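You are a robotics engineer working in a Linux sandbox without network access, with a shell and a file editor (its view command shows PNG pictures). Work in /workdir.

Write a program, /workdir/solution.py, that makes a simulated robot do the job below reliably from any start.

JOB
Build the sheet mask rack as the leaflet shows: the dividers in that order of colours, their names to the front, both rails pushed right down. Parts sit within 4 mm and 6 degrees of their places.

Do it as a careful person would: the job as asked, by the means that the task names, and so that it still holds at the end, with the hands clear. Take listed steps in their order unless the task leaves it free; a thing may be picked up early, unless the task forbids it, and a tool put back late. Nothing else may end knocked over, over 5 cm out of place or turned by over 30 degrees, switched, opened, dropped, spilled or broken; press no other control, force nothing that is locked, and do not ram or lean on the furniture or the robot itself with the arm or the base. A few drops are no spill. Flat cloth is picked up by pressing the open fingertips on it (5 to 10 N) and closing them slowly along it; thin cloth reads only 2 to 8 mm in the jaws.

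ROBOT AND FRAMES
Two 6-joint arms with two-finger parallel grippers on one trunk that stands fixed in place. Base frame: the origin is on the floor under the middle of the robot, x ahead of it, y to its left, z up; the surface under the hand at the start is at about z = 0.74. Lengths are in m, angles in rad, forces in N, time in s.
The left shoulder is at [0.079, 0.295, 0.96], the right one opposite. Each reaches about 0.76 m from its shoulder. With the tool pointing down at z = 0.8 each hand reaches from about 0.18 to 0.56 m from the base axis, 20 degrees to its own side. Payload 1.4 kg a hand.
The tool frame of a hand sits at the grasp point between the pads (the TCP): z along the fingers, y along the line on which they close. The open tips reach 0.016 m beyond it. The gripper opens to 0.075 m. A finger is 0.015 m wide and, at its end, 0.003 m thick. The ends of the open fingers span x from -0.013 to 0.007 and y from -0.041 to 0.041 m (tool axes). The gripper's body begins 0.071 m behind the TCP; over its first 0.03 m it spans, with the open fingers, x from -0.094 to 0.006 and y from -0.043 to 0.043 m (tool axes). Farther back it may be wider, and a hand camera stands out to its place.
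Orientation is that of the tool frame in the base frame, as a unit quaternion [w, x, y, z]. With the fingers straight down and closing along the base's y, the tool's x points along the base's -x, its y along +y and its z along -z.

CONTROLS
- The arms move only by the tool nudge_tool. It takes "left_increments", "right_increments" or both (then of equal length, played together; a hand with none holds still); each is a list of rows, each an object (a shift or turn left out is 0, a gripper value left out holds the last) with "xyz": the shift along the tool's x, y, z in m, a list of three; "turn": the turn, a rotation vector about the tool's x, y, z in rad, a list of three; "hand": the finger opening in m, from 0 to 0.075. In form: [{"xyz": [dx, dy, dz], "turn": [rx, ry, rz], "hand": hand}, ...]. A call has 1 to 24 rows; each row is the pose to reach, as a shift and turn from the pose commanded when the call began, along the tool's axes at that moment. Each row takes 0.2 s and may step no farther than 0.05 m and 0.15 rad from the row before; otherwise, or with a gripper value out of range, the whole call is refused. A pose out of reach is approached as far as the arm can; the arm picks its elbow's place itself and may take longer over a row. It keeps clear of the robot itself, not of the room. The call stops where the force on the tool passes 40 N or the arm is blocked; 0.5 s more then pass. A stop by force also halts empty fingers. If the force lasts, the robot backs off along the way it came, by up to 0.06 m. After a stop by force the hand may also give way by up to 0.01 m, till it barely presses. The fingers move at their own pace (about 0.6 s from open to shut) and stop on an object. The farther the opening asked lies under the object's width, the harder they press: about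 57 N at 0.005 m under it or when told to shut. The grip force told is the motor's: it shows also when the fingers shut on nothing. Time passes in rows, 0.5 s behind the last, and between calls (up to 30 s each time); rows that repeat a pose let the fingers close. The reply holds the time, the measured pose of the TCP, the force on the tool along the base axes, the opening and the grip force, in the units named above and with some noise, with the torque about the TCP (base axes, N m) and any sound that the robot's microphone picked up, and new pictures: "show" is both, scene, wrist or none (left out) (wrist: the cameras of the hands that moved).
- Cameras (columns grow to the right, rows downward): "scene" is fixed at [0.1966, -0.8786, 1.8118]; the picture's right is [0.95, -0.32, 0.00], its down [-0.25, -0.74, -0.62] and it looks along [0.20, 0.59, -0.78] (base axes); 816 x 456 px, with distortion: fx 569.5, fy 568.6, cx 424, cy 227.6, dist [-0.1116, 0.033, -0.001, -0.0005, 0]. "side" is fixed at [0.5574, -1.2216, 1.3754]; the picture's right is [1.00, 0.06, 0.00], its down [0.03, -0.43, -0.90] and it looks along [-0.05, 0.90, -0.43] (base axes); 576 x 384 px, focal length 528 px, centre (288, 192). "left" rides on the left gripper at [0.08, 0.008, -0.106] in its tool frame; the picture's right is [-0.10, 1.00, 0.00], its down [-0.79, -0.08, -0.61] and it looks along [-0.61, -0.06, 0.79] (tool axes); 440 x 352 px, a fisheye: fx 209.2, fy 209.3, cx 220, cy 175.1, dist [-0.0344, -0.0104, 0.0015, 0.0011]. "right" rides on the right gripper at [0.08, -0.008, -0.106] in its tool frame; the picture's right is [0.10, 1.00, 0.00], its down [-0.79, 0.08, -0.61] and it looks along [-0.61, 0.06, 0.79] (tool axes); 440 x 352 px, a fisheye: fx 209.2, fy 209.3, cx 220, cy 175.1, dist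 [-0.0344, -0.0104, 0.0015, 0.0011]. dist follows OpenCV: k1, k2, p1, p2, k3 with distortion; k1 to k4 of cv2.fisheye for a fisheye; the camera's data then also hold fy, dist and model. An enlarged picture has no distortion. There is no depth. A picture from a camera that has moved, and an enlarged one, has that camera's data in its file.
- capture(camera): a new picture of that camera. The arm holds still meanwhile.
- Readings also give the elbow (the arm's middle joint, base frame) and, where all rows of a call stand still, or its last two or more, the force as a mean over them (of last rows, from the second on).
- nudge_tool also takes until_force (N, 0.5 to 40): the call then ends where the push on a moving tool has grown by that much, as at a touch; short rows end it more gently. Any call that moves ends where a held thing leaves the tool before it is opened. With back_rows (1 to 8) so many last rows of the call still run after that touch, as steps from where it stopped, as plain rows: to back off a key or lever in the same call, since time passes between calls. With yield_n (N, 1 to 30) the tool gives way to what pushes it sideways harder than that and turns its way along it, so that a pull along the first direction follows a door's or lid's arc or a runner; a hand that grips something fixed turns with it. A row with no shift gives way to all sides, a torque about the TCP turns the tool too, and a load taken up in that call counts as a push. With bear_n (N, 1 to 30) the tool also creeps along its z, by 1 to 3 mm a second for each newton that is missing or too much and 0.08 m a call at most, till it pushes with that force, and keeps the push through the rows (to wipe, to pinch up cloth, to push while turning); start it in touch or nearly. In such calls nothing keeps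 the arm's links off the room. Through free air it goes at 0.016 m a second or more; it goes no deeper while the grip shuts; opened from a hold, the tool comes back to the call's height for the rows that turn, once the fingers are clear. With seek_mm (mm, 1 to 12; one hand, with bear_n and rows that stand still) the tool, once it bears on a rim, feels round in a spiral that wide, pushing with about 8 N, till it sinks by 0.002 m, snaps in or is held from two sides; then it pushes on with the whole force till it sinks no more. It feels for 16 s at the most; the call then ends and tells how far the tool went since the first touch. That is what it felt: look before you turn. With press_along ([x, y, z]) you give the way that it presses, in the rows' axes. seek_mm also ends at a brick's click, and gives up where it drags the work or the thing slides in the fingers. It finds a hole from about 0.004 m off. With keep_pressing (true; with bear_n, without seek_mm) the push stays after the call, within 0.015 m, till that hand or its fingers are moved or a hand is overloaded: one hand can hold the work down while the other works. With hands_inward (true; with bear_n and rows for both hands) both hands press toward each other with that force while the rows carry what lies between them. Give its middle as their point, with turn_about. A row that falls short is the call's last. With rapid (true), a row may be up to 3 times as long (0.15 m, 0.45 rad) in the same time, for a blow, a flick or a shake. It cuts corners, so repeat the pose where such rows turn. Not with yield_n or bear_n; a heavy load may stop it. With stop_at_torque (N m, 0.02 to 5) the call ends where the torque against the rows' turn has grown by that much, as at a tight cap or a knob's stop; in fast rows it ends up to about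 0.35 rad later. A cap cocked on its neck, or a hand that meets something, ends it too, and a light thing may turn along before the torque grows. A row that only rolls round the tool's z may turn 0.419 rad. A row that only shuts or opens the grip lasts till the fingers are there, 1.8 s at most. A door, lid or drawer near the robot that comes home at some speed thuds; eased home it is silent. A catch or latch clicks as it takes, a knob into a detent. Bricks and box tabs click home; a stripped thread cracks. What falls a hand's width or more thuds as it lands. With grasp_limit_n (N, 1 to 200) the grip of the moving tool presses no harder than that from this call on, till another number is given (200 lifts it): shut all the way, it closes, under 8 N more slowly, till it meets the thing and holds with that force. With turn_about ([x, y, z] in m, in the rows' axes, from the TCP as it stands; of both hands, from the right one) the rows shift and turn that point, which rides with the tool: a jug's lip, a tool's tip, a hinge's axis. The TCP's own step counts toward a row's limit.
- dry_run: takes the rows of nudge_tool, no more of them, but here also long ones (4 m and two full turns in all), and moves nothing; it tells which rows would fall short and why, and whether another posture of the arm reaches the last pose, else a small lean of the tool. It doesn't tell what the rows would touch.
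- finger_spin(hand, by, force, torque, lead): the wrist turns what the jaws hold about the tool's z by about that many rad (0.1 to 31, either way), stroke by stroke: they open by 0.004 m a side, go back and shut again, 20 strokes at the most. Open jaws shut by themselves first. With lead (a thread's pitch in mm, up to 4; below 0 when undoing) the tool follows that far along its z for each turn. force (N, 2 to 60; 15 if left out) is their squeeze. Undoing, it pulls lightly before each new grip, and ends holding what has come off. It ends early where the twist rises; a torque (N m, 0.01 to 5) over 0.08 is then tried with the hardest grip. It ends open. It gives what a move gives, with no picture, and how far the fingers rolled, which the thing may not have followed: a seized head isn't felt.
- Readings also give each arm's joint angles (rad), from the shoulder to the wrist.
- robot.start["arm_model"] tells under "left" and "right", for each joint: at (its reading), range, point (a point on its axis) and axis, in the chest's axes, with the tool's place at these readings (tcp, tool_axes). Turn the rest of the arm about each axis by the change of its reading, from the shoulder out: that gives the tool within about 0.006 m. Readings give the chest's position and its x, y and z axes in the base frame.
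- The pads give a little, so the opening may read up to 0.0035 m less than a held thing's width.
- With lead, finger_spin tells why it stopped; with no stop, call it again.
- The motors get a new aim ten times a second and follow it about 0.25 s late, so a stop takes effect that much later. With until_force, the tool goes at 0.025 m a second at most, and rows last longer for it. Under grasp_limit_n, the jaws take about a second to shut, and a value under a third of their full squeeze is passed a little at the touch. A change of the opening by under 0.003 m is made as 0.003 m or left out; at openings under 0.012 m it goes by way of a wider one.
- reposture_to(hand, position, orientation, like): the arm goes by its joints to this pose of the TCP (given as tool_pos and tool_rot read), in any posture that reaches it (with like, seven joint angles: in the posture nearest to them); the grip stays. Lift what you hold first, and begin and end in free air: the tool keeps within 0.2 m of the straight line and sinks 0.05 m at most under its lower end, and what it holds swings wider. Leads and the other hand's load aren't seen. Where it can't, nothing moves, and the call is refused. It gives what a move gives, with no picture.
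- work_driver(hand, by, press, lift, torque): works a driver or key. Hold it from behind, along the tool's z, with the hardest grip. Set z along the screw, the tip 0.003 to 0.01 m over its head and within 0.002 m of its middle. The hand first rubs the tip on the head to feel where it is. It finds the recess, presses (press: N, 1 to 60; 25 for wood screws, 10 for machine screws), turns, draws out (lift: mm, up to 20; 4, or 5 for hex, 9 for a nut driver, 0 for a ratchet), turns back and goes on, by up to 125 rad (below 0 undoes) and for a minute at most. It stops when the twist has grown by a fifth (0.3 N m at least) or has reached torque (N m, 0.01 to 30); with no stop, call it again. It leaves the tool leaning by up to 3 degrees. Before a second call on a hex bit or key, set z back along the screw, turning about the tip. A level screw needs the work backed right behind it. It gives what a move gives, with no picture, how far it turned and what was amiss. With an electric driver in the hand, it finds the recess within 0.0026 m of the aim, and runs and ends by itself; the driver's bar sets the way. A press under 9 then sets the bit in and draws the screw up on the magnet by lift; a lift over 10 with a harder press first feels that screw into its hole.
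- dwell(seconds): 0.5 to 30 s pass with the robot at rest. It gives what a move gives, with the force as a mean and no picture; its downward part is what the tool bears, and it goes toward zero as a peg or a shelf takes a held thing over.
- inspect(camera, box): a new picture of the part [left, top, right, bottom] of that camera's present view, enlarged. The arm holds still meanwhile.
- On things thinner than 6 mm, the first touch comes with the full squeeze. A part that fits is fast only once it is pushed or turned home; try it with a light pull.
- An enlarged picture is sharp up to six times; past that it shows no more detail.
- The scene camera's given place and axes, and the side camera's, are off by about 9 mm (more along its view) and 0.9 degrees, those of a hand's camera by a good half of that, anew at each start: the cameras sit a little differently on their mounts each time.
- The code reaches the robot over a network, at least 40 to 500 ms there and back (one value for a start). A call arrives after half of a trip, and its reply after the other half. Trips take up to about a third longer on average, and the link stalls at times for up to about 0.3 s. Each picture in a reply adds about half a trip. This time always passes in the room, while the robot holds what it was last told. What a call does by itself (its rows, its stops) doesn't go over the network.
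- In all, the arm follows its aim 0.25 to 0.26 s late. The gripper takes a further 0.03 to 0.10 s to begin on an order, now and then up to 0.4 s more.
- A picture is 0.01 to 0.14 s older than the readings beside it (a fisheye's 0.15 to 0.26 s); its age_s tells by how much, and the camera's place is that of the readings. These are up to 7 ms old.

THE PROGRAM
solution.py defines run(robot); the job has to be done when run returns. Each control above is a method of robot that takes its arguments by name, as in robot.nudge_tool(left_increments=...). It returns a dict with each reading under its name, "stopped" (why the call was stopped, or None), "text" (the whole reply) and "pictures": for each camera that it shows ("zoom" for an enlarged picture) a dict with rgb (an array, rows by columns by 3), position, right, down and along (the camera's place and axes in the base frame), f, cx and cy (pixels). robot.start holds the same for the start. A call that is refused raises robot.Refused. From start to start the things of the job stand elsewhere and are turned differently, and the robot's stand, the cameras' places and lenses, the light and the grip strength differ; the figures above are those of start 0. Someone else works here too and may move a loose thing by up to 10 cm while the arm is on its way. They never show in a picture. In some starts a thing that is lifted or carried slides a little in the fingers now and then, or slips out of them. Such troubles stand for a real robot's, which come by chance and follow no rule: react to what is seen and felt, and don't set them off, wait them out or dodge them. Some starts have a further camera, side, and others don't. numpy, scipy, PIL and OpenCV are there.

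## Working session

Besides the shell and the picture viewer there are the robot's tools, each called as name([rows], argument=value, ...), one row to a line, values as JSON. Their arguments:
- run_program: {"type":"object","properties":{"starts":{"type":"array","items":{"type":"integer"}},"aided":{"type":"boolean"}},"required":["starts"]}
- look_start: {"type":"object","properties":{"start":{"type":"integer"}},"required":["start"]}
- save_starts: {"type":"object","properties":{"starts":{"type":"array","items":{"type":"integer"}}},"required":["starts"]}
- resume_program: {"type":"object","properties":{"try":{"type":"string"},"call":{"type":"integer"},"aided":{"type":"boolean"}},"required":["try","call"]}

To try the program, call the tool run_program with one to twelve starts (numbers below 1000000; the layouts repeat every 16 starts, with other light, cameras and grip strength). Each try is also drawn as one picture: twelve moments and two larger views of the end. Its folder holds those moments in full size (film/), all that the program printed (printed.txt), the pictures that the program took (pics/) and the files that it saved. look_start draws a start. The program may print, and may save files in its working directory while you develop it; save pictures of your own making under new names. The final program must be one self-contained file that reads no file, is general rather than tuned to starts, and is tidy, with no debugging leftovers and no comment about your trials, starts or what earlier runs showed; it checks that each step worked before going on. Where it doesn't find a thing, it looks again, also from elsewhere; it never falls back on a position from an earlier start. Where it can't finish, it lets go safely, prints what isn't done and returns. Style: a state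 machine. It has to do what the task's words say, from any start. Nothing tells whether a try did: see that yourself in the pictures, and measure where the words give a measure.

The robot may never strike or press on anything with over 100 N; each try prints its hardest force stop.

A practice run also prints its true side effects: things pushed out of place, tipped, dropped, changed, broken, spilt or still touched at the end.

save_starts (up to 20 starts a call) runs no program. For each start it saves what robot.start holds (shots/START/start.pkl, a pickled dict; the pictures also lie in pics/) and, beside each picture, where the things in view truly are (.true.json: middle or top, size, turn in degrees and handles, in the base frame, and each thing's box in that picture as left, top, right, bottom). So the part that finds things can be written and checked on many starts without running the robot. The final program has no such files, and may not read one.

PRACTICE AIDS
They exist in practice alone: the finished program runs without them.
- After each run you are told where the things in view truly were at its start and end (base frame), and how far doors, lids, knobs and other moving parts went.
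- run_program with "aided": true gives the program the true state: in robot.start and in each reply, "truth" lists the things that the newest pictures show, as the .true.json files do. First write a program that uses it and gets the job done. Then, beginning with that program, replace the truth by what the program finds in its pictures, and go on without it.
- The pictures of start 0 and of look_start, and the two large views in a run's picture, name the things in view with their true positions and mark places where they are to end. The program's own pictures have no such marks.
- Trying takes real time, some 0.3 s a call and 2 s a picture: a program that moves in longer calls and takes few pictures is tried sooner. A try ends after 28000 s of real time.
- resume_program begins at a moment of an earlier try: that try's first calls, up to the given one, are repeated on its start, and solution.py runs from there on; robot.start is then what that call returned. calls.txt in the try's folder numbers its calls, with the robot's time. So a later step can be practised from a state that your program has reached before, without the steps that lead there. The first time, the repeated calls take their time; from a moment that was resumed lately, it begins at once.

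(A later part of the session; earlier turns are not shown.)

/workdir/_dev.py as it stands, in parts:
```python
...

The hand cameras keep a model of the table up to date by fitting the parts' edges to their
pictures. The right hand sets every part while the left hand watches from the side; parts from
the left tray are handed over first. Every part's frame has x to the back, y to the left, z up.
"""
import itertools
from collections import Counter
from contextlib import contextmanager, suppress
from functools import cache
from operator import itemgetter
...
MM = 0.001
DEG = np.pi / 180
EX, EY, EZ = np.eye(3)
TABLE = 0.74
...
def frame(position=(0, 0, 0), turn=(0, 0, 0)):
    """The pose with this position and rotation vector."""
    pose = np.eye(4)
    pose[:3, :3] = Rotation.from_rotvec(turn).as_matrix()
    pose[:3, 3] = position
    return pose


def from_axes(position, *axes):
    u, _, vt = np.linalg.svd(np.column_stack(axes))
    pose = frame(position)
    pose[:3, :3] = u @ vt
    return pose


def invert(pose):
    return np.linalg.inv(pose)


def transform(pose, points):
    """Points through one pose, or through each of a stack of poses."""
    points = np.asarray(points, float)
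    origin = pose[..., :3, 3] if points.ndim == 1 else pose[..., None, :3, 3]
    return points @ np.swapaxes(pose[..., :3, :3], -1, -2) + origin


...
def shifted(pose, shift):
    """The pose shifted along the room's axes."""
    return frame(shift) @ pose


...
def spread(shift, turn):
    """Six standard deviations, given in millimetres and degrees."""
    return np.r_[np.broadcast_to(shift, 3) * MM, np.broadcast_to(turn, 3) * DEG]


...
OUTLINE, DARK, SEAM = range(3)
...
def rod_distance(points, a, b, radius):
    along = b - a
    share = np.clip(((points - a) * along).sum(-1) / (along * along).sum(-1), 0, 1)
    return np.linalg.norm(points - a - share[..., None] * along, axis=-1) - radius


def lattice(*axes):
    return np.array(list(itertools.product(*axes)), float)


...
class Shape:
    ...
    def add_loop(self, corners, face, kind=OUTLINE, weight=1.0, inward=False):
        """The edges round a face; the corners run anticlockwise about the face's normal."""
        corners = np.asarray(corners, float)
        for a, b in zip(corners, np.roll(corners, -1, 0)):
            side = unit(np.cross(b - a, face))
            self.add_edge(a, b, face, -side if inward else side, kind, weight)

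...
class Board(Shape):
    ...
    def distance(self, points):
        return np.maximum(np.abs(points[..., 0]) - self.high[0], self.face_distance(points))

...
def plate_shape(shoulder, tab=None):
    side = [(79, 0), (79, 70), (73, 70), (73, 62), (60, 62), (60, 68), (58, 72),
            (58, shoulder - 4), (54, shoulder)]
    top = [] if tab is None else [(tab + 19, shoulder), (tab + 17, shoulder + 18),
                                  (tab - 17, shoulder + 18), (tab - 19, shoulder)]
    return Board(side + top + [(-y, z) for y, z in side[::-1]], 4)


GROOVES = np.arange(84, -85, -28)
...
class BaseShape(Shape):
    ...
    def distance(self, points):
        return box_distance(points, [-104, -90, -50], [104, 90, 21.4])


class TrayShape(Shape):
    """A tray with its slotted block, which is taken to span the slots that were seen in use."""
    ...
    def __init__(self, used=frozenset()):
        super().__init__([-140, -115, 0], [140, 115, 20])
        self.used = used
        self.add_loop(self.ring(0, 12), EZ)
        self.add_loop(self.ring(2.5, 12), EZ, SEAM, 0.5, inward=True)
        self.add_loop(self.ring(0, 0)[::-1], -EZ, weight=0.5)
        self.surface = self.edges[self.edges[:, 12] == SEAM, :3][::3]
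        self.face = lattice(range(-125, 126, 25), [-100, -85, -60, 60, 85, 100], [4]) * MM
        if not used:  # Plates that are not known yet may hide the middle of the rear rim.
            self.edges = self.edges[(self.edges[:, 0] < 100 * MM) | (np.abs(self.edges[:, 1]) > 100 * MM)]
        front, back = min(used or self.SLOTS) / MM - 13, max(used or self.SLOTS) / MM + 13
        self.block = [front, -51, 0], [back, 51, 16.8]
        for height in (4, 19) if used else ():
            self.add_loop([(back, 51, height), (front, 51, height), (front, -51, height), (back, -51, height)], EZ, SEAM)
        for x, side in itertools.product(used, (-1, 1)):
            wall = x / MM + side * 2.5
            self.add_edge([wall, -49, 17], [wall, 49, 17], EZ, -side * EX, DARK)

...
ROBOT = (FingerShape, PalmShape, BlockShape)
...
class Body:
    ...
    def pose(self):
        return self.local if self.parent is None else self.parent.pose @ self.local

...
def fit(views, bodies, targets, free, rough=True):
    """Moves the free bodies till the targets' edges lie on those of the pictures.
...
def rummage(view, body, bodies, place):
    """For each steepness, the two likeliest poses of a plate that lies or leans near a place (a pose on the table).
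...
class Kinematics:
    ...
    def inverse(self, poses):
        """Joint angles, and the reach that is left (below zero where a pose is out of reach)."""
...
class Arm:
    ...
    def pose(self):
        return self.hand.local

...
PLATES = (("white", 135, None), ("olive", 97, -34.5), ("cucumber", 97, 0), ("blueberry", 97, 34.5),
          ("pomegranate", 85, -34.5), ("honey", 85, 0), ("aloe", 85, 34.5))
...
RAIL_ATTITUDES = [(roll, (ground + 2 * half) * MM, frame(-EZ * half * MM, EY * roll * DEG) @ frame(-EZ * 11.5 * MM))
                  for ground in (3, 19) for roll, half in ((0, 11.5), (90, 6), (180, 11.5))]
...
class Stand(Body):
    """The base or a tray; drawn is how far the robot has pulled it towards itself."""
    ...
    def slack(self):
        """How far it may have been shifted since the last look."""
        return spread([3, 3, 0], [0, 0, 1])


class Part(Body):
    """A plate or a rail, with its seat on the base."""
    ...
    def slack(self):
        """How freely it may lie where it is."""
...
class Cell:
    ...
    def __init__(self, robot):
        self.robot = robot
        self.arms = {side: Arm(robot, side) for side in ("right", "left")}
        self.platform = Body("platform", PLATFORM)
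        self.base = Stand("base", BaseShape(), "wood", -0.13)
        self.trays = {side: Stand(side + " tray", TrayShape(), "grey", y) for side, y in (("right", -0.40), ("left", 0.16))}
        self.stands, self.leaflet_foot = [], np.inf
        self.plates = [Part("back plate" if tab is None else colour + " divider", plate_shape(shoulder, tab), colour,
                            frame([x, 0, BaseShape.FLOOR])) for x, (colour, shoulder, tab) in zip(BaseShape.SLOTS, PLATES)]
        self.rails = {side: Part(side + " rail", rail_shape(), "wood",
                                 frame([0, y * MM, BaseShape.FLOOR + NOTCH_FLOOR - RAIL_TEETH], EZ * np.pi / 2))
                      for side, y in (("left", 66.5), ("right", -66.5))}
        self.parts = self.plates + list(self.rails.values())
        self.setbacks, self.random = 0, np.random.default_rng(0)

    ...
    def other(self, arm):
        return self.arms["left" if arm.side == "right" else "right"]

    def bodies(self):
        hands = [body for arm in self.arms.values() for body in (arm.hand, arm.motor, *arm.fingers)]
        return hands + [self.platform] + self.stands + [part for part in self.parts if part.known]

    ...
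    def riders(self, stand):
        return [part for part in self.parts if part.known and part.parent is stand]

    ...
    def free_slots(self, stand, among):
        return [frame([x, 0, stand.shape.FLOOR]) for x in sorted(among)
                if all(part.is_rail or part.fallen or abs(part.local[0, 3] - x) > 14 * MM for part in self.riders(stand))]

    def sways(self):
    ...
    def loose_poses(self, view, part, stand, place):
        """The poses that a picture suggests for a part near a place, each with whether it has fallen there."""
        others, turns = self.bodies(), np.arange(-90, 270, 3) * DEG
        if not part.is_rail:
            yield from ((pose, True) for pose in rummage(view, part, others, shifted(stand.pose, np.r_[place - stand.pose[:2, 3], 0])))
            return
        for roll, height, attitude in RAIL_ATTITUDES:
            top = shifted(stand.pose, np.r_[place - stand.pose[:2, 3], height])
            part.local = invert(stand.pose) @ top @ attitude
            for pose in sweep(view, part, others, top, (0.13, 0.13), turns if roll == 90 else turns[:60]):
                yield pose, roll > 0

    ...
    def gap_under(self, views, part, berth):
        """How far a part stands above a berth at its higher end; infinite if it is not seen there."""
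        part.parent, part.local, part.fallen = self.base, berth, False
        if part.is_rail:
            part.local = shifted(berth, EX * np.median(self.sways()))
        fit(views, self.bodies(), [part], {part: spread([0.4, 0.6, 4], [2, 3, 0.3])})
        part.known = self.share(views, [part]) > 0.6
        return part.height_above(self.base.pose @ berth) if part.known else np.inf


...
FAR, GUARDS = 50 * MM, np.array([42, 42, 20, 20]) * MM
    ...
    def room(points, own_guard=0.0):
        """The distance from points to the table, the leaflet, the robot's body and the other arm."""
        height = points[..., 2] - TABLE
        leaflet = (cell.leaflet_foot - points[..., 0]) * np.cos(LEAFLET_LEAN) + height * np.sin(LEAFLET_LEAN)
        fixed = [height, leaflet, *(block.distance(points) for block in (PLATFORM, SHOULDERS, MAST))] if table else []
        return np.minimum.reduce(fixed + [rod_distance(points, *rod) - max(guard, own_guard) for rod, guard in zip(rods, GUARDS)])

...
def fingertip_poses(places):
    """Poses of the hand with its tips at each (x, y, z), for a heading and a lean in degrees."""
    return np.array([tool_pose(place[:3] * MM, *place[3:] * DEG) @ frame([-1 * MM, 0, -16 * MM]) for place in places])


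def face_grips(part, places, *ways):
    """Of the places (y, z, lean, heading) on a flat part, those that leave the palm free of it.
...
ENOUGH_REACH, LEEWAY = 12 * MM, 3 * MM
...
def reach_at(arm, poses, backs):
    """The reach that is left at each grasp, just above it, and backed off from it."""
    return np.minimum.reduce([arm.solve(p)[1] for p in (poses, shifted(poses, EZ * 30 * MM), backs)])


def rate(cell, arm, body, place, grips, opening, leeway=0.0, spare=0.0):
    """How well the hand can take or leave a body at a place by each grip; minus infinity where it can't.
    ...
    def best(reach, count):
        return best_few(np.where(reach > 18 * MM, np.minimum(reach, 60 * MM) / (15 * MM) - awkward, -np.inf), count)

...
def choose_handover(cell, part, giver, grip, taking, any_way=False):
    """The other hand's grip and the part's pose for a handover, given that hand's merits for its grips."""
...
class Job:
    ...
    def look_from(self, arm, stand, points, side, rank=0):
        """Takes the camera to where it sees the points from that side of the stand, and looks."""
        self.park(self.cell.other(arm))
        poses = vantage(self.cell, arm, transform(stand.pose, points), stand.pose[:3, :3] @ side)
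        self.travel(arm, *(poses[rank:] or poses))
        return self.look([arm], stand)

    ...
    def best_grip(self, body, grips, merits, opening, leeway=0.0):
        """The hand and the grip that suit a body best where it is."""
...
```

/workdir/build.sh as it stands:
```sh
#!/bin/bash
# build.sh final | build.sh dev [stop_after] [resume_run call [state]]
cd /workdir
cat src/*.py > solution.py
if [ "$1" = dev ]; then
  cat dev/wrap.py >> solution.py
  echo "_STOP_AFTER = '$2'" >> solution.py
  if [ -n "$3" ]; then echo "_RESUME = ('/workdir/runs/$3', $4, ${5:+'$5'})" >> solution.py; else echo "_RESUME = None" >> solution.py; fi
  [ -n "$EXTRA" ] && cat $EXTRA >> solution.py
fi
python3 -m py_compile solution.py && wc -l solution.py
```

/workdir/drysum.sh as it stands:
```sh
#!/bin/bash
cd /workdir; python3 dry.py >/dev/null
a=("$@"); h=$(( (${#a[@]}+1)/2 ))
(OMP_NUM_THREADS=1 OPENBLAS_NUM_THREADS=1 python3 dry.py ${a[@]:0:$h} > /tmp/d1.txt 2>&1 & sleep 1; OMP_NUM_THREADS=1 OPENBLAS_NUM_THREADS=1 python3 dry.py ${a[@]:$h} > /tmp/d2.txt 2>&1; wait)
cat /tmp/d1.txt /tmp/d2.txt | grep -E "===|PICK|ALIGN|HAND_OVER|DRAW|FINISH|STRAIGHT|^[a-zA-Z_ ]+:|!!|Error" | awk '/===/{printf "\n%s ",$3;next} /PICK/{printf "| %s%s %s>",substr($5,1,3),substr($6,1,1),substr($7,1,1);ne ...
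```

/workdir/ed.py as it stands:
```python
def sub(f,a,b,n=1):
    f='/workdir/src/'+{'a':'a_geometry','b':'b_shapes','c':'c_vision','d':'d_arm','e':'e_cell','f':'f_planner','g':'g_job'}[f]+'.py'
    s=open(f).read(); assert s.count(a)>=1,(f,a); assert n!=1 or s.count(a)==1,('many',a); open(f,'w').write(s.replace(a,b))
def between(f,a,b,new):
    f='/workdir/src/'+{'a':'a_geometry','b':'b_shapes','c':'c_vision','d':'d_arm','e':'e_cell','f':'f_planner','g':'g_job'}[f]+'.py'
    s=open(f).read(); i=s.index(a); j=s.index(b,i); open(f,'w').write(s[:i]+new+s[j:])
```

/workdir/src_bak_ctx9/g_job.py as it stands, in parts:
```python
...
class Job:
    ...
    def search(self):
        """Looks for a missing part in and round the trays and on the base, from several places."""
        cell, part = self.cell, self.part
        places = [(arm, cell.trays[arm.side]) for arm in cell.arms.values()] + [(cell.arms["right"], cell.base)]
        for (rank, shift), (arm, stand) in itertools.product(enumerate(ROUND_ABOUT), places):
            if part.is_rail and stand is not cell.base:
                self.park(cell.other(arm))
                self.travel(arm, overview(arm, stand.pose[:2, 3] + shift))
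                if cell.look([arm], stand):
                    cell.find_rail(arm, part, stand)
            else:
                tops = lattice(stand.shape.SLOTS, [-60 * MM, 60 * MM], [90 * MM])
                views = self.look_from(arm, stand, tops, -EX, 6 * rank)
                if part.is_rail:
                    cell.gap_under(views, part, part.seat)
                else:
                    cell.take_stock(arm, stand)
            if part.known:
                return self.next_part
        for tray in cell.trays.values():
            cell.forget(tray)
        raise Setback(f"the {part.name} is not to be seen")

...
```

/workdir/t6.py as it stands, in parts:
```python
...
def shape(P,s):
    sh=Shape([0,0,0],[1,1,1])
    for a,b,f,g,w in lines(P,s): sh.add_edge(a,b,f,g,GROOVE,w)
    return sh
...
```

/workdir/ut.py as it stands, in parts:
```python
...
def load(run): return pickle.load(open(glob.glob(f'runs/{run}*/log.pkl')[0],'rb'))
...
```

```bash
cd /workdir && awk 'length>120{print FILENAME":"FNR":"length": "$0}' src/*.py | sed 's#src/##'; python3 - <<'E'
import ast,re,glob,collections
s=''.join(open(f).read() for f in sorted(glob.glob('src/*.py')))
t=ast.parse(s)
defs=set()
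for n in ast.walk(t):
    if isinstance(n,(ast.FunctionDef,ast.ClassDef)): defs.add(n.name)
    if isinstance(n,ast.Name) and isinstance(n.ctx,ast.Store): defs.add(n.id)
    if isinstance(n,ast.Attribute) and isinstance(n.ctx,ast.Store): defs.add(n.attr)
    if isinstance(n,ast.alias): defs.add(n.asname or n.name)
loads=collections.Counter()
for n in ast.walk(t):
    if isinstance(n,ast.Name) and isinstance(n.ctx,ast.Load): loads[n.id]+=1
    if isinstance(n,ast.Attribute) and isinstance(n.ctx,ast.Load): loads[n.attr]+=1
print('unused',[d for d in defs if not loads[d]])
for f in ast.walk(t):
    if isinstance(f,ast.FunctionDef):
        st={n.id for n in ast.walk(f) if isinstance(n,ast.Name) and isinstance(n.ctx,ast.Store)}|{a.arg for a in f.args.args}
        ld={n.id for n in ast.walk(f) if isinstance(n,ast.Name) and isinstance(n.ctx,ast.Load)}
        u=st-ld-{'_','self'}
        if u: print(f.name,u)
E
```

```text
b_shapes.py:175:121:             self.add_loop([(back, 51, height), (front, 51, height), (front, -51, height), (back, -51, height)], EZ, SEAM)
c_vision.py:253:122:         for channel, places, values in ((0, points, model.real), (1, points, model.imag), (2, inside, 0.5 / len(inside))):
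c_vision.py:278:135:     gaps = np.minimum.reduce([room[..., 2] - TABLE] + [other.distance(room) for other in bodies if not isinstance(other.shape, ROBOT)])
e_cell.py:42:123:         self.waiting = np.array([(0, np.sign(seat[1, 3]) * 25, 45)] if self.is_rail else [(-25, 0, 78), (-25, 0, 50)]) * MM
e_cell.py:112:124:         self.trays = {side: Stand(side + " tray", TrayShape(), "grey", y) for side, y in (("right", -0.40), ("left", 0.16))}
e_cell.py:115:123:                             frame([x, 0, BaseShape.FLOOR])) for x, (colour, shoulder, tab) in zip(BaseShape.SLOTS, PLATES)]
e_cell.py:145:122:                 if all(part.is_rail or part.fallen or abs(part.local[0, 3] - x) > 14 * MM for part in self.riders(stand))]
e_cell.py:275:135:             yield from ((pose, True) for pose in rummage(view, part, others, shifted(stand.pose, np.r_[place - stand.pose[:2, 3], 0])))
e_cell.py:379:126:             fit(views, self.bodies(), [part], {part: part.slack() if part.is_rail or part.fallen else spread(0, [0, 2.5, 0])})
f_planner.py:31:130:         return np.minimum.reduce(fixed + [rod_distance(points, *rod) - max(guard, own_guard) for rod, guard in zip(rods, GUARDS)])
f_planner.py:143:129:         poses.append(eye @ from_axes([0, 0, 0], EY, -EZ, -EX) @ frame(turn=EZ * roll * DEG) @ frame(turn=-EX * 22 * DEG) @ mount)
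f_planner.py:161:124:         sights.append((transform(stand.pose, stand.shape.face), [body for body in others if isinstance(body.shape, ROBOT)]))
f_planner.py:192:127:     places, poses, holds = face_grips(part, lattice(range(-45, 46, 15), range(46, 125, 10), range(-75, 31, 15), [-90, 90]), EZ)
f_planner.py:204:124:     spots, leans, tilts = (GROOVES[1:] + 14, [-20, 0, 20], [-12, 0, 12]) if part.is_rail else ([-77, 77], [-10, 0, 10], [0])
f_planner.py:212:122:     places, poses, holds = face_grips(part, lattice(range(-72, 73, 12), range(10, 125, 12), range(0, 360, 15), [-90, 90]))
f_planner.py:277:133:     return np.vstack([shifted(turned, place) for place in places]), np.tile(np.abs(turns[:, int(any_way):]).sum(1) / 60, len(places))
f_planner.py:287:130:     likely = best(np.minimum(giver.kinematics.inverse(poses @ grip)[1], taker.kinematics.inverse(poses @ take)[1]) + 10 * MM, 400)
f_planner.py:292:122:     reach = np.minimum(reach_at(giver, poses @ grip, poses @ grip_back), reach_at(taker, poses @ take, poses @ take_back))
g_job.py:201:129:         hands = frame(-EX * (opening / 2 + 1.8 * MM)) @ fingertip_poses(lattice([0], [0], [0], [-90, 90], [-30, -15, 0, 15, 30]))
g_job.py:240:124:         """How well each grip of the other hand leads on for a fallen part: to the base, back again or perhaps to a tray."""
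g_job.py:256:126:         merits = [rate(cell, self.arm, part, tray.pose @ place, grip[None], part.narrow, LEEWAY)[0] for tray, place in places]
g_job.py:273:128:         return [base @ self.berth @ corner @ frame([0, self.way * y * MM, z * MM], -EX * self.way * tilt * DEG) @ invert(corner)
g_job.py:330:125:                 views = self.look_from(arm, stand, lattice(stand.shape.SLOTS, [-60 * MM, 60 * MM], [90 * MM]), -EX, 6 * rank)
g_job.py:344:125:         """Chooses a grip on a fallen part such that the other hand can take it over, drawing its stand nearer if need be."""
g_job.py:413:130:             self.handover = choose_handover(cell, part, arm, grip, taking) or choose_handover(cell, part, arm, grip, taking, True)
g_job.py:572:133:         arm, grip = self.best_grip(plate, grips, lambda arm: grips[:, 2, 3] / (20 * MM) + np.minimum(holds, 0.5), plate.wide, LEEWAY)
unused ['_']
```

```bash
cd /workdir && cat summ.sh; ./summ.sh 040 2>&1 | cut -c1-220 | head -80; cat forces.py | head -30
```

```text
#!/bin/bash
# summ.sh RUN : oddities of each start's trace
for d in runs/$1*; do echo "== $d $(tail -2 $d/trace.txt | tr '\n' ' ' | cut -c1-90)"; grep -v "^ *[0-9]* t[0-9]* cpu\| ok\|take_stock -\|STOP stopped in row [0-9]* ([a-z]* hand): the force on the tool changed\|rack is built" $d/trace.txt | cut -c1-150 | head -${2:-14}; grep -c "" /dev/null >/dev/null; grep -o "DRAW_NEARER.*\|PUT_BACK.*\|STRAIGHTEN\|HAND_OVER\|SEARCH.*" $d/trace.txt | sed 's/ *$//' | sort | uniq -c | tr -s ' ' | tr '\n' ';'; echo; done
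== runs/040_start103 528 t1400 cpu372 FINISH  right  The rack is built. 
   call 423 STOP stopped in row 5 (right hand): the held thing left the tool; the commanded pose   
pick: the right rail has slipped out
 1 DRAW_NEARER back plate right {'base': 17}; 1 DRAW_NEARER honey divider left {'left tray': 29}; 2 HAND_OVER; 1 STRAIGHTEN;
== runs/040_start108 446 t1100 cpu332 FINISH  right  The rack is built. 
      27 look FAIL [r 497 0.09] off [ -32.51 -272.63   -3.      0.1     2.01   -5.81]
      28 look FAIL [r 497 0.09] off [ -32.51 -272.63   -3.      0.1     2.01   -5.81]
draw_nearer: the base is not where it was
      33 look FAIL [r 622 0.07] off [ -32.51 -272.63   -3.      0.1     2.01   -5.81]
      35 locate FAIL base 89.8/1.4 [r 374 0.96]
 1 DRAW_NEARER back plate right {'base': 29}; 2 HAND_OVER; 1 STRAIGHTEN;
== runs/040_start109 422 t1140 cpu360 FINISH  right  The rack is built. 
      7 locate FAIL Rtray 73.5/10.0 [r 96 0.65]
      23 locate FAIL Ltray 85.7/4.8 [l 94 0.78]
      26 locate FAIL Ltray 41.3/0.1 [l 115 0.61]
 1 HAND_OVER; 1 STRAIGHTEN;
== runs/040_start111 470 t1134 cpu362 FINISH  right  The rack is built. 
 1 DRAW_NEARER back plate right {'right tray': 40}; 3 HAND_OVER; 1 STRAIGHTEN;
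== runs/040_start112 445 t1006 cpu366 FINISH  right  The rack is built. 
 1 HAND_OVER; 1 STRAIGHTEN;
== runs/040_start113 434 t1229 cpu368 FINISH  right  The rack is built. 
      15 locate FAIL [l 555 0.12]
 1 HAND_OVER; 1 STRAIGHTEN;
== runs/040_start114 474 t1083 cpu372 FINISH  right  The rack is built. 
 1 DRAW_NEARER back plate right {'base': 40}; 1 HAND_OVER; 1 STRAIGHTEN;
== runs/040_start115 443 t1119 cpu307 FINISH  right  The rack is built. 
pick: the right arm does not reach the back plate this way
 1 DRAW_NEARER back plate right {'right tray': 17}; 1 HAND_OVER; 1 STRAIGHTEN;
== runs/040_start116 498 t1108 cpu356 FINISH  right  The rack is built. 
 1 DRAW_NEARER back plate right {'right tray': 17}; 3 HAND_OVER; 1 STRAIGHTEN;
== runs/040_start117 458 t1230 cpu387 FINISH  right  The rack is built. 
      19 locate FAIL Ltray 83.1/5.6 [l 125 0.97]
 2 HAND_OVER; 2 STRAIGHTEN;
== runs/040_start118 503 t1146 cpu359 FINISH  right  The rack is built. 
 1 DRAW_NEARER back plate right {'right tray': 60, 'base': 17}; 1 DRAW_NEARER honey divider left {'left tray': 40}; 2 HAND_OVER; 1 STRAIGHTEN;
== runs/040_start119 501 t1124 cpu365 FINISH  right  The rack is built. 
      4 locate FAIL base 66.7/0.4 [r 535 0.18]
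 1 DRAW_NEARER back plate right {'base': 29}; 1 DRAW_NEARER honey divider left {'left tray': 17}; 3 HAND_OVER; 1 STRAIGHTEN;
import pickle,sys,glob,numpy as np
L=pickle.load(open(sorted(glob.glob(f'runs/{sys.argv[1]}*'))[0]+'/log.pkl','rb'))
for n in range(int(sys.argv[2]),int(sys.argv[3])+1):
    if n not in L['calls']: continue
    name,kw,r=L['calls'][n]
    if name!='nudge_tool': continue
    s='left' if 'left_increments' in kw else 'right';rows=kw[s+'_increments']
    print(n,s[0],'t',r['t'],len(rows),'rows last',np.round(np.array(rows[-1].get('xyz',[0,0,0]))*1e3,1),np.round(np.degrees(rows[-1].get('turn',[0,0,0])),1),rows[-1].get('hand',''),{k:v for k,v in kw.items() if 'incre' not in k},'p',r[s+'_tool_pos'],'F',r[s+'_force'],'T',r[s+'_wrist_torque'],'w',r[s+'_grip_width'],'STOP' if r['stopped'] else '')
```

```bash
cd /workdir && cat > t65.py <<'E'
from ed import *
sub('a','''The hand cameras keep a model of the table up to date by fitting the parts' edges to their
pictures. The right hand sets every part while the left hand watches from the side; parts from
the left tray are handed over first. Every part's frame has x to the back, y to the left, z up.
''','''The hand cameras keep a model of the table up to date by fitting the parts' edges to their
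pictures. The parts go in as the leaflet lists them: the plates from the back to the front, then
the rails. One hand sets a part while the other watches from the side. A part that the picking
hand cannot set is handed over, a stand that is out of reach is drawn nearer, and what is dropped
or moved is searched for and taken up again. The state machine is the class Job at the end.

A pose is a 4 x 4 matrix. The frame of a stand or a plate has x to the back, y to the left, z up.
''')
sub('b','''        for height in (4, 19) if used else ():
            self.add_loop([(back, 51, height), (front, 51, height), (front, -51, height), (back, -51, height)], EZ, SEAM)
''','''        for z in (4, 19) if used else ():
            self.add_loop([(back, 51, z), (front, 51, z), (front, -51, z), (back, -51, z)], EZ, SEAM)
''')
sub('c','''        for channel, places, values in ((0, points, model.real), (1, points, model.imag), (2, inside, 0.5 / len(inside))):
''','''        layers = (points, model.real), (points, model.imag), (inside, 0.5 / len(inside))
        for channel, (places, values) in enumerate(layers):
''')
sub('c','''    gaps = np.minimum.reduce([room[..., 2] - TABLE] + [other.distance(room) for other in bodies if not isinstance(other.shape, ROBOT)])

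    boards =''','''    things = [other for other in bodies if not isinstance(other.shape, ROBOT)]
    gaps = np.minimum.reduce([room[..., 2] - TABLE] + [other.distance(room) for other in things])
    boards =''')
sub('e','''        self.waiting = np.array([(0, np.sign(seat[1, 3]) * 25, 45)] if self.is_rail else [(-25, 0, 78), (-25, 0, 50)]) * MM
''','''        waiting = [(0, np.sign(seat[1, 3]) * 25, 45)] if self.is_rail else [(-25, 0, 78), (-25, 0, 50)]
        self.waiting = np.array(waiting) * MM
''')
sub('e','''        self.trays = {side: Stand(side + " tray", TrayShape(), "grey", y) for side, y in (("right", -0.40), ("left", 0.16))}
''','''        self.trays = {side: Stand(side + " tray", TrayShape(), "grey", y)
                      for side, y in (("right", -0.40), ("left", 0.16))}
''')
sub('e','''        self.plates = [Part("back plate" if tab is None else colour + " divider", plate_shape(shoulder, tab), colour,
                            frame([x, 0, BaseShape.FLOOR])) for x, (colour, shoulder, tab) in zip(BaseShape.SLOTS, PLATES)]
''','''        self.plates = [Part("back plate" if tab is None else colour + " divider", plate_shape(shoulder, tab), colour,
                            frame([x, 0, BaseShape.FLOOR]))
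                       for x, (colour, shoulder, tab) in zip(BaseShape.SLOTS, PLATES)]
''')
sub('e','''        return [frame([x, 0, stand.shape.FLOOR]) for x in sorted(among)
                if all(part.is_rail or part.fallen or abs(part.local[0, 3] - x) > 14 * MM for part in self.riders(stand))]
''','''        taken = [part.local[0, 3] for part in self.riders(stand) if not (part.is_rail or part.fallen)]
        return [frame([x, 0, stand.shape.FLOOR]) for x in sorted(among) if all(abs(at - x) > 14 * MM for at in taken)]
''')
sub('e','''        if not part.is_rail:
            yield from ((pose, True) for pose in rummage(view, part, others, shifted(stand.pose, np.r_[place - stand.pose[:2, 3], 0])))
            return
        for roll, height, attitude in RAIL_ATTITUDES:
            top = shifted(stand.pose, np.r_[place - stand.pose[:2, 3], height])
''','''        spot = shifted(stand.pose, np.r_[place - stand.pose[:2, 3], 0])
        if not part.is_rail:
            yield from ((pose, True) for pose in rummage(view, part, others, spot))
            return
        for roll, height, attitude in RAIL_ATTITUDES:
            top = shifted(spot, EZ * height)
''')
sub('e','''            fit(views, self.bodies(), [part], {part: part.slack() if part.is_rail or part.fallen else spread(0, [0, 2.5, 0])})
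''','''            freedom = part.slack() if part.is_rail or part.fallen else spread(0, [0, 2.5, 0])
            fit(views, self.bodies(), [part], {part: freedom})
''')
sub('f','''        return np.minimum.reduce(fixed + [rod_distance(points, *rod) - max(guard, own_guard) for rod, guard in zip(rods, GUARDS)])
''','''        limbs = [rod_distance(points, *rod) - max(guard, own_guard) for rod, guard in zip(rods, GUARDS)]
        return np.minimum.reduce(fixed + limbs)
''')
sub('f','''        poses.append(eye @ from_axes([0, 0, 0], EY, -EZ, -EX) @ frame(turn=EZ * roll * DEG) @ frame(turn=-EX * 22 * DEG) @ mount)
''','''        aim = from_axes([0, 0, 0], EY, -EZ, -EX) @ frame(turn=EZ * roll * DEG) @ frame(turn=-EX * 22 * DEG)
        poses.append(eye @ aim @ mount)
''')
sub('f','''        sights.append((transform(stand.pose, stand.shape.face), [body for body in others if isinstance(body.shape, ROBOT)]))
''','''        own = [body for body in others if isinstance(body.shape, ROBOT)]
        sights.append((transform(stand.pose, stand.shape.face), own))
''')
sub('f','''    places, poses, holds = face_grips(part, lattice(range(-45, 46, 15), range(46, 125, 10), range(-75, 31, 15), [-90, 90]), EZ)
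''','''    places = lattice(range(-45, 46, 15), range(46, 125, 10), range(-75, 31, 15), [-90, 90])
    places, poses, holds = face_grips(part, places, EZ)
''')
sub('f','''    spots, leans, tilts = (GROOVES[1:] + 14, [-20, 0, 20], [-12, 0, 12]) if part.is_rail else ([-77, 77], [-10, 0, 10], [0])
    places = lattice([0], spots, [0.5], [-90, 90], leans, tilts)
''','''    if part.is_rail:
        places = lattice([0], GROOVES[1:] + 14, [0.5], [-90, 90], [-20, 0, 20], [-12, 0, 12])
    else:
        places = lattice([0], [-77, 77], [0.5], [-90, 90], [-10, 0, 10], [0])
''')
sub('f','''    places, poses, holds = face_grips(part, lattice(range(-72, 73, 12), range(10, 125, 12), range(0, 360, 15), [-90, 90]))
''','''    places = lattice(range(-72, 73, 12), range(10, 125, 12), range(0, 360, 15), [-90, 90])
    places, poses, holds = face_grips(part, places)
''')
sub('f','''    return np.vstack([shifted(turned, place) for place in places]), np.tile(np.abs(turns[:, int(any_way):]).sum(1) / 60, len(places))
''','''    awkward = np.abs(turns[:, int(any_way):]).sum(1) / 60
    return np.vstack([shifted(turned, place) for place in places]), np.tile(awkward, len(places))
''')
sub('f','''    likely = best(np.minimum(giver.kinematics.inverse(poses @ grip)[1], taker.kinematics.inverse(poses @ take)[1]) + 10 * MM, 400)
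''','''    roughly = np.minimum(giver.kinematics.inverse(poses @ grip)[1], taker.kinematics.inverse(poses @ take)[1])
    likely = best(roughly + 10 * MM, 400)
''')
sub('f','''    reach = np.minimum(reach_at(giver, poses @ grip, poses @ grip_back), reach_at(taker, poses @ take, poses @ take_back))
''','''    reach = np.minimum(reach_at(giver, poses @ grip, poses @ grip_back),
                       reach_at(taker, poses @ take, poses @ take_back))
''')
sub('g','''        hands = frame(-EX * (opening / 2 + 1.8 * MM)) @ fingertip_poses(lattice([0], [0], [0], [-90, 90], [-30, -15, 0, 15, 30]))
''','''        tips = fingertip_poses(lattice([0], [0], [0], [-90, 90], [-30, -15, 0, 15, 30]))
        hands = frame(-EX * (opening / 2 + 1.8 * MM)) @ tips
''')
sub('g','''"""How well each grip of the other hand leads on for a fallen part: to the base, back again or perhaps to a tray."""''',
'''"""How well each grip of the other hand leads on for a fallen part: to the base, back again or to a tray."""''')
sub('g','''        merits = [rate(cell, self.arm, part, tray.pose @ place, grip[None], part.narrow, LEEWAY)[0] for tray, place in places]
''','''        merits = [rate(cell, self.arm, part, tray.pose @ place, grip[None], part.narrow, LEEWAY)[0]
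                  for tray, place in places]
''')
sub('g','''        return [base @ self.berth @ corner @ frame([0, self.way * y * MM, z * MM], -EX * self.way * tilt * DEG) @ invert(corner)
                for y, z, tilt in ((-3, 19, 4), (-3, 10, 4), (slide, 9, 4), (slide - 1, 6, 0.5), (0.5, -4, 0))], corner
''','''        steps = [frame([0, self.way * y * MM, z * MM], -EX * self.way * tilt * DEG)
                 for y, z, tilt in ((-3, 19, 4), (-3, 10, 4), (slide, 9, 4), (slide - 1, 6, 0.5), (0.5, -4, 0))]
        return [base @ self.berth @ corner @ step @ invert(corner) for step in steps], corner
''')
sub('g','''                views = self.look_from(arm, stand, lattice(stand.shape.SLOTS, [-60 * MM, 60 * MM], [90 * MM]), -EX, 6 * rank)
''','''                tops = lattice(stand.shape.SLOTS, [-60 * MM, 60 * MM], [90 * MM])
                views = self.look_from(arm, stand, tops, -EX, 6 * rank)
''')
sub('g','''"""Chooses a grip on a fallen part such that the other hand can take it over, drawing its stand nearer if need be."""''',
'''"""Chooses a grip on a fallen part such that the other hand can take it over, and how far to draw its stand."""''')
sub('g','''            self.handover = choose_handover(cell, part, arm, grip, taking) or choose_handover(cell, part, arm, grip, taking, True)
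''','''            self.handover = (choose_handover(cell, part, arm, grip, taking)
                             or choose_handover(cell, part, arm, grip, taking, any_way=True))
''')
sub('g','''        arm, grip = self.best_grip(plate, grips, lambda arm: grips[:, 2, 3] / (20 * MM) + np.minimum(holds, 0.5), plate.wide, LEEWAY)
''','''        merits = grips[:, 2, 3] / (20 * MM) + np.minimum(holds, 0.5)
        arm, grip = self.best_grip(plate, grips, lambda arm: merits, plate.wide, LEEWAY)
''')
E
python3 t65.py && awk 'length>120{print FILENAME":"FNR":"length": "$0}' src/*.py; ./build.sh final; diff -r src src_bak_ctx14 | grep -c '^[<>]'; timeout 500 ./drysum.sh 4 13
```

```text
2454 solution.py
94

4 {'right tray': 29}| bacp r>r | bacp r>r | olid l>xr | cucd r>r | blud l>xr | pomd r>r | hond l>l | alod r>r S | lefr r>r | rigr r>r S t666 cpu60
13 | bacp r>r | olid l>xr | cucd r>r | blud l>l | pomd r>r | hond l>l | alod r>r S | lefr r>r | rigr r>r S t587 cpu56
```

save_starts(starts=[90001,90007,555558,731113])

```text
shots/90001: start.pkl, pics/000_scene.true.json, pics/000_right.true.json, pics/000_left.true.json, pics/000_side.true.json
shots/90007: start.pkl, pics/000_scene.true.json, pics/000_right.true.json, pics/000_left.true.json, pics/000_side.true.json
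shots/555558: start.pkl, pics/000_scene.true.json, pics/000_right.true.json, pics/000_left.true.json, pics/000_side.true.json
shots/731113: start.pkl, pics/000_scene.true.json, pics/000_right.true.json, pics/000_left.true.json, pics/000_side.true.json
```

```bash
cd /workdir && ls shots/90001/pics; python3 - <<'E'
import cv2,json,numpy as np,glob
ims=[]
for s in (0,90001,90007,555558,731113):
    d=f'shots/{s}/pics'
    T=json.load(open(d+'/000_side.true.json'))
    T=T if isinstance(T,list) else T.get('things',T)
    L=[t for t in T if 'leaflet' in t['name']]
    print(s,L[0] if L else None)
    im=cv2.imread(d+'/000_scene.png'); im2=cv2.imread(d+'/000_side.png')
    ims.append(np.hstack([cv2.resize(im,(687,384)),im2]))
cv2.imwrite('v/a.png',np.vstack(ims[1:]))
E
```

```text
000_left.json
000_left.png
000_left.true.json
000_right.json
000_right.png
000_right.true.json
000_scene.json
000_scene.png
000_scene.true.json
000_side.json
000_side.png
000_side.true.json
0 None
90001 None
90007 None
555558 None
731113 None
```

View /workdir/v/a.png

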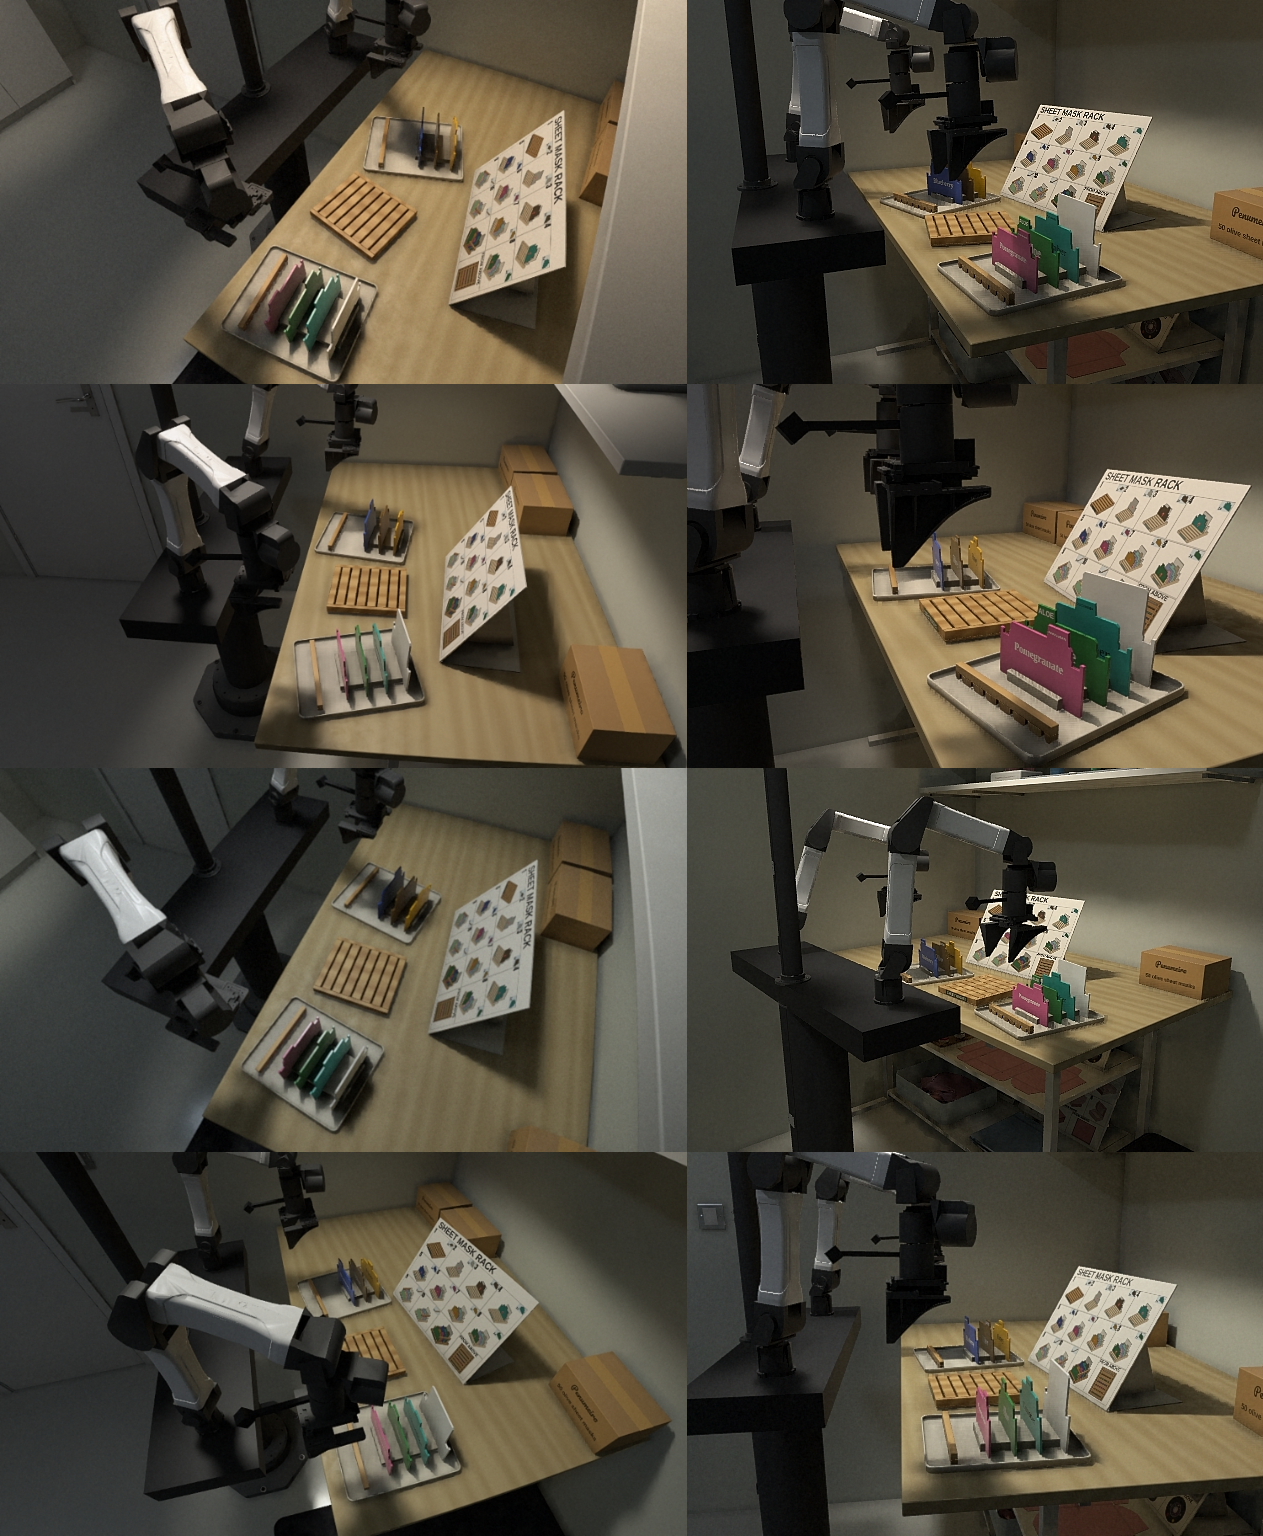

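```bash
cd /workdir; ls runs/040_start109/pics | head -20; ls runs/040_start109/film
```

```text
000_left.json
000_left.png
000_right.json
000_right.png
000_scene.json
000_scene.png
000_side.json
000_side.png
002_zoom.json
002_zoom.png
004_right.json
004_right.png
005_zoom.json
005_zoom.png
008_right.json
008_right.png
009_zoom.json
009_zoom.png
012_right.json
012_right.png
00_0s.png
01_42s.png
02_78s.png
03_119s.png
04_175s.png
05_253s.png
06_359s.png
07_505s.png
08_708s.png
09_841s.png
10_993s.png
11_1149s.png
```

```bash
cd /workdir && python3 - <<'E'
import cv2,numpy as np
boxes={90001:(310,95,480,235),90007:(350,75,570,240),731113:(340,105,500,260)}
o=[]
for s,(a,b,c,d) in boxes.items():
    im=cv2.imread(f'shots/{s}/pics/000_side.png')[b:d,a:c]
    o.append(cv2.resize(im,(620,540),interpolation=cv2.INTER_CUBIC))
cv2.imwrite('v/a.png',np.hstack(o))
E
```

```text
(no output)
```

View /workdir/v/a.png

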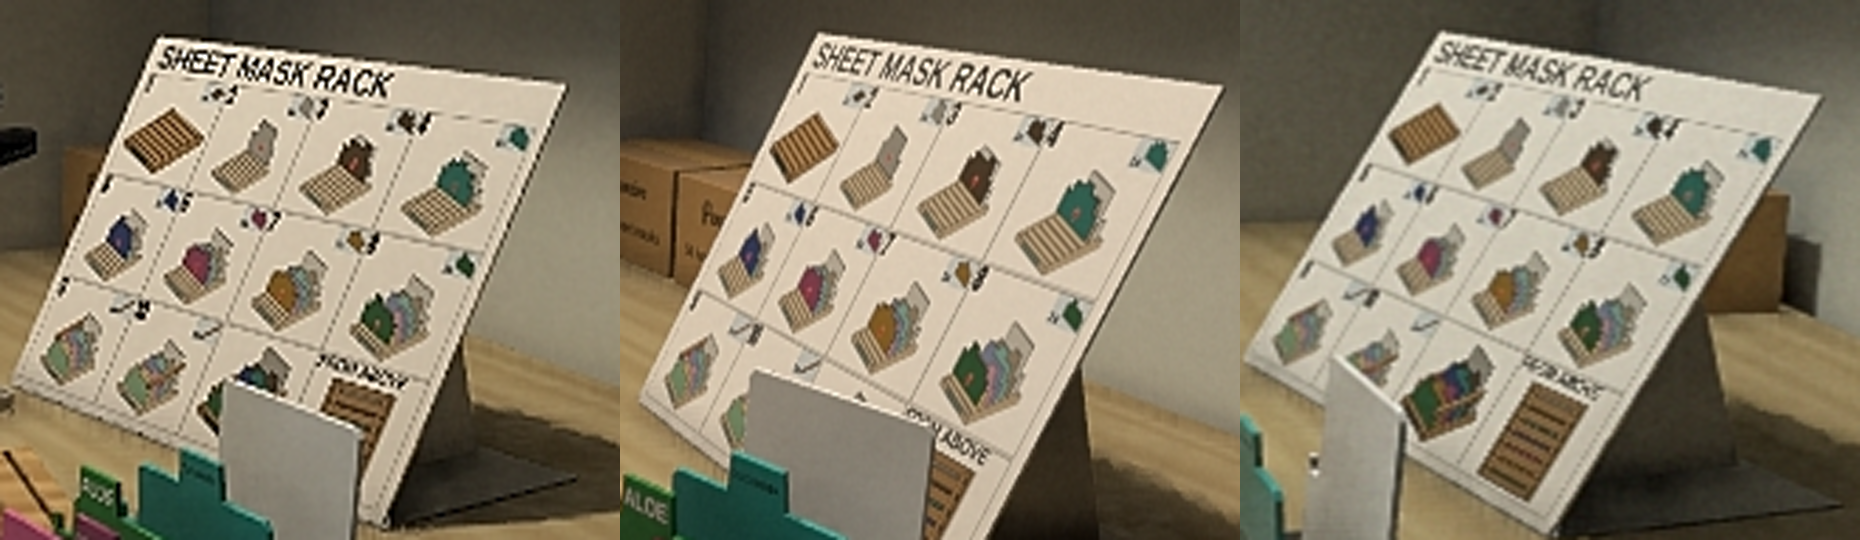

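```bash
cd /workdir && ./build.sh final && grep -n -i "truth\|open(\|pickle\|debug" solution.py; cp solution.py final_v1.py; rm -rf src_bak_v1; cp -r src src_bak_v1
```

```text
2454 solution.py
```

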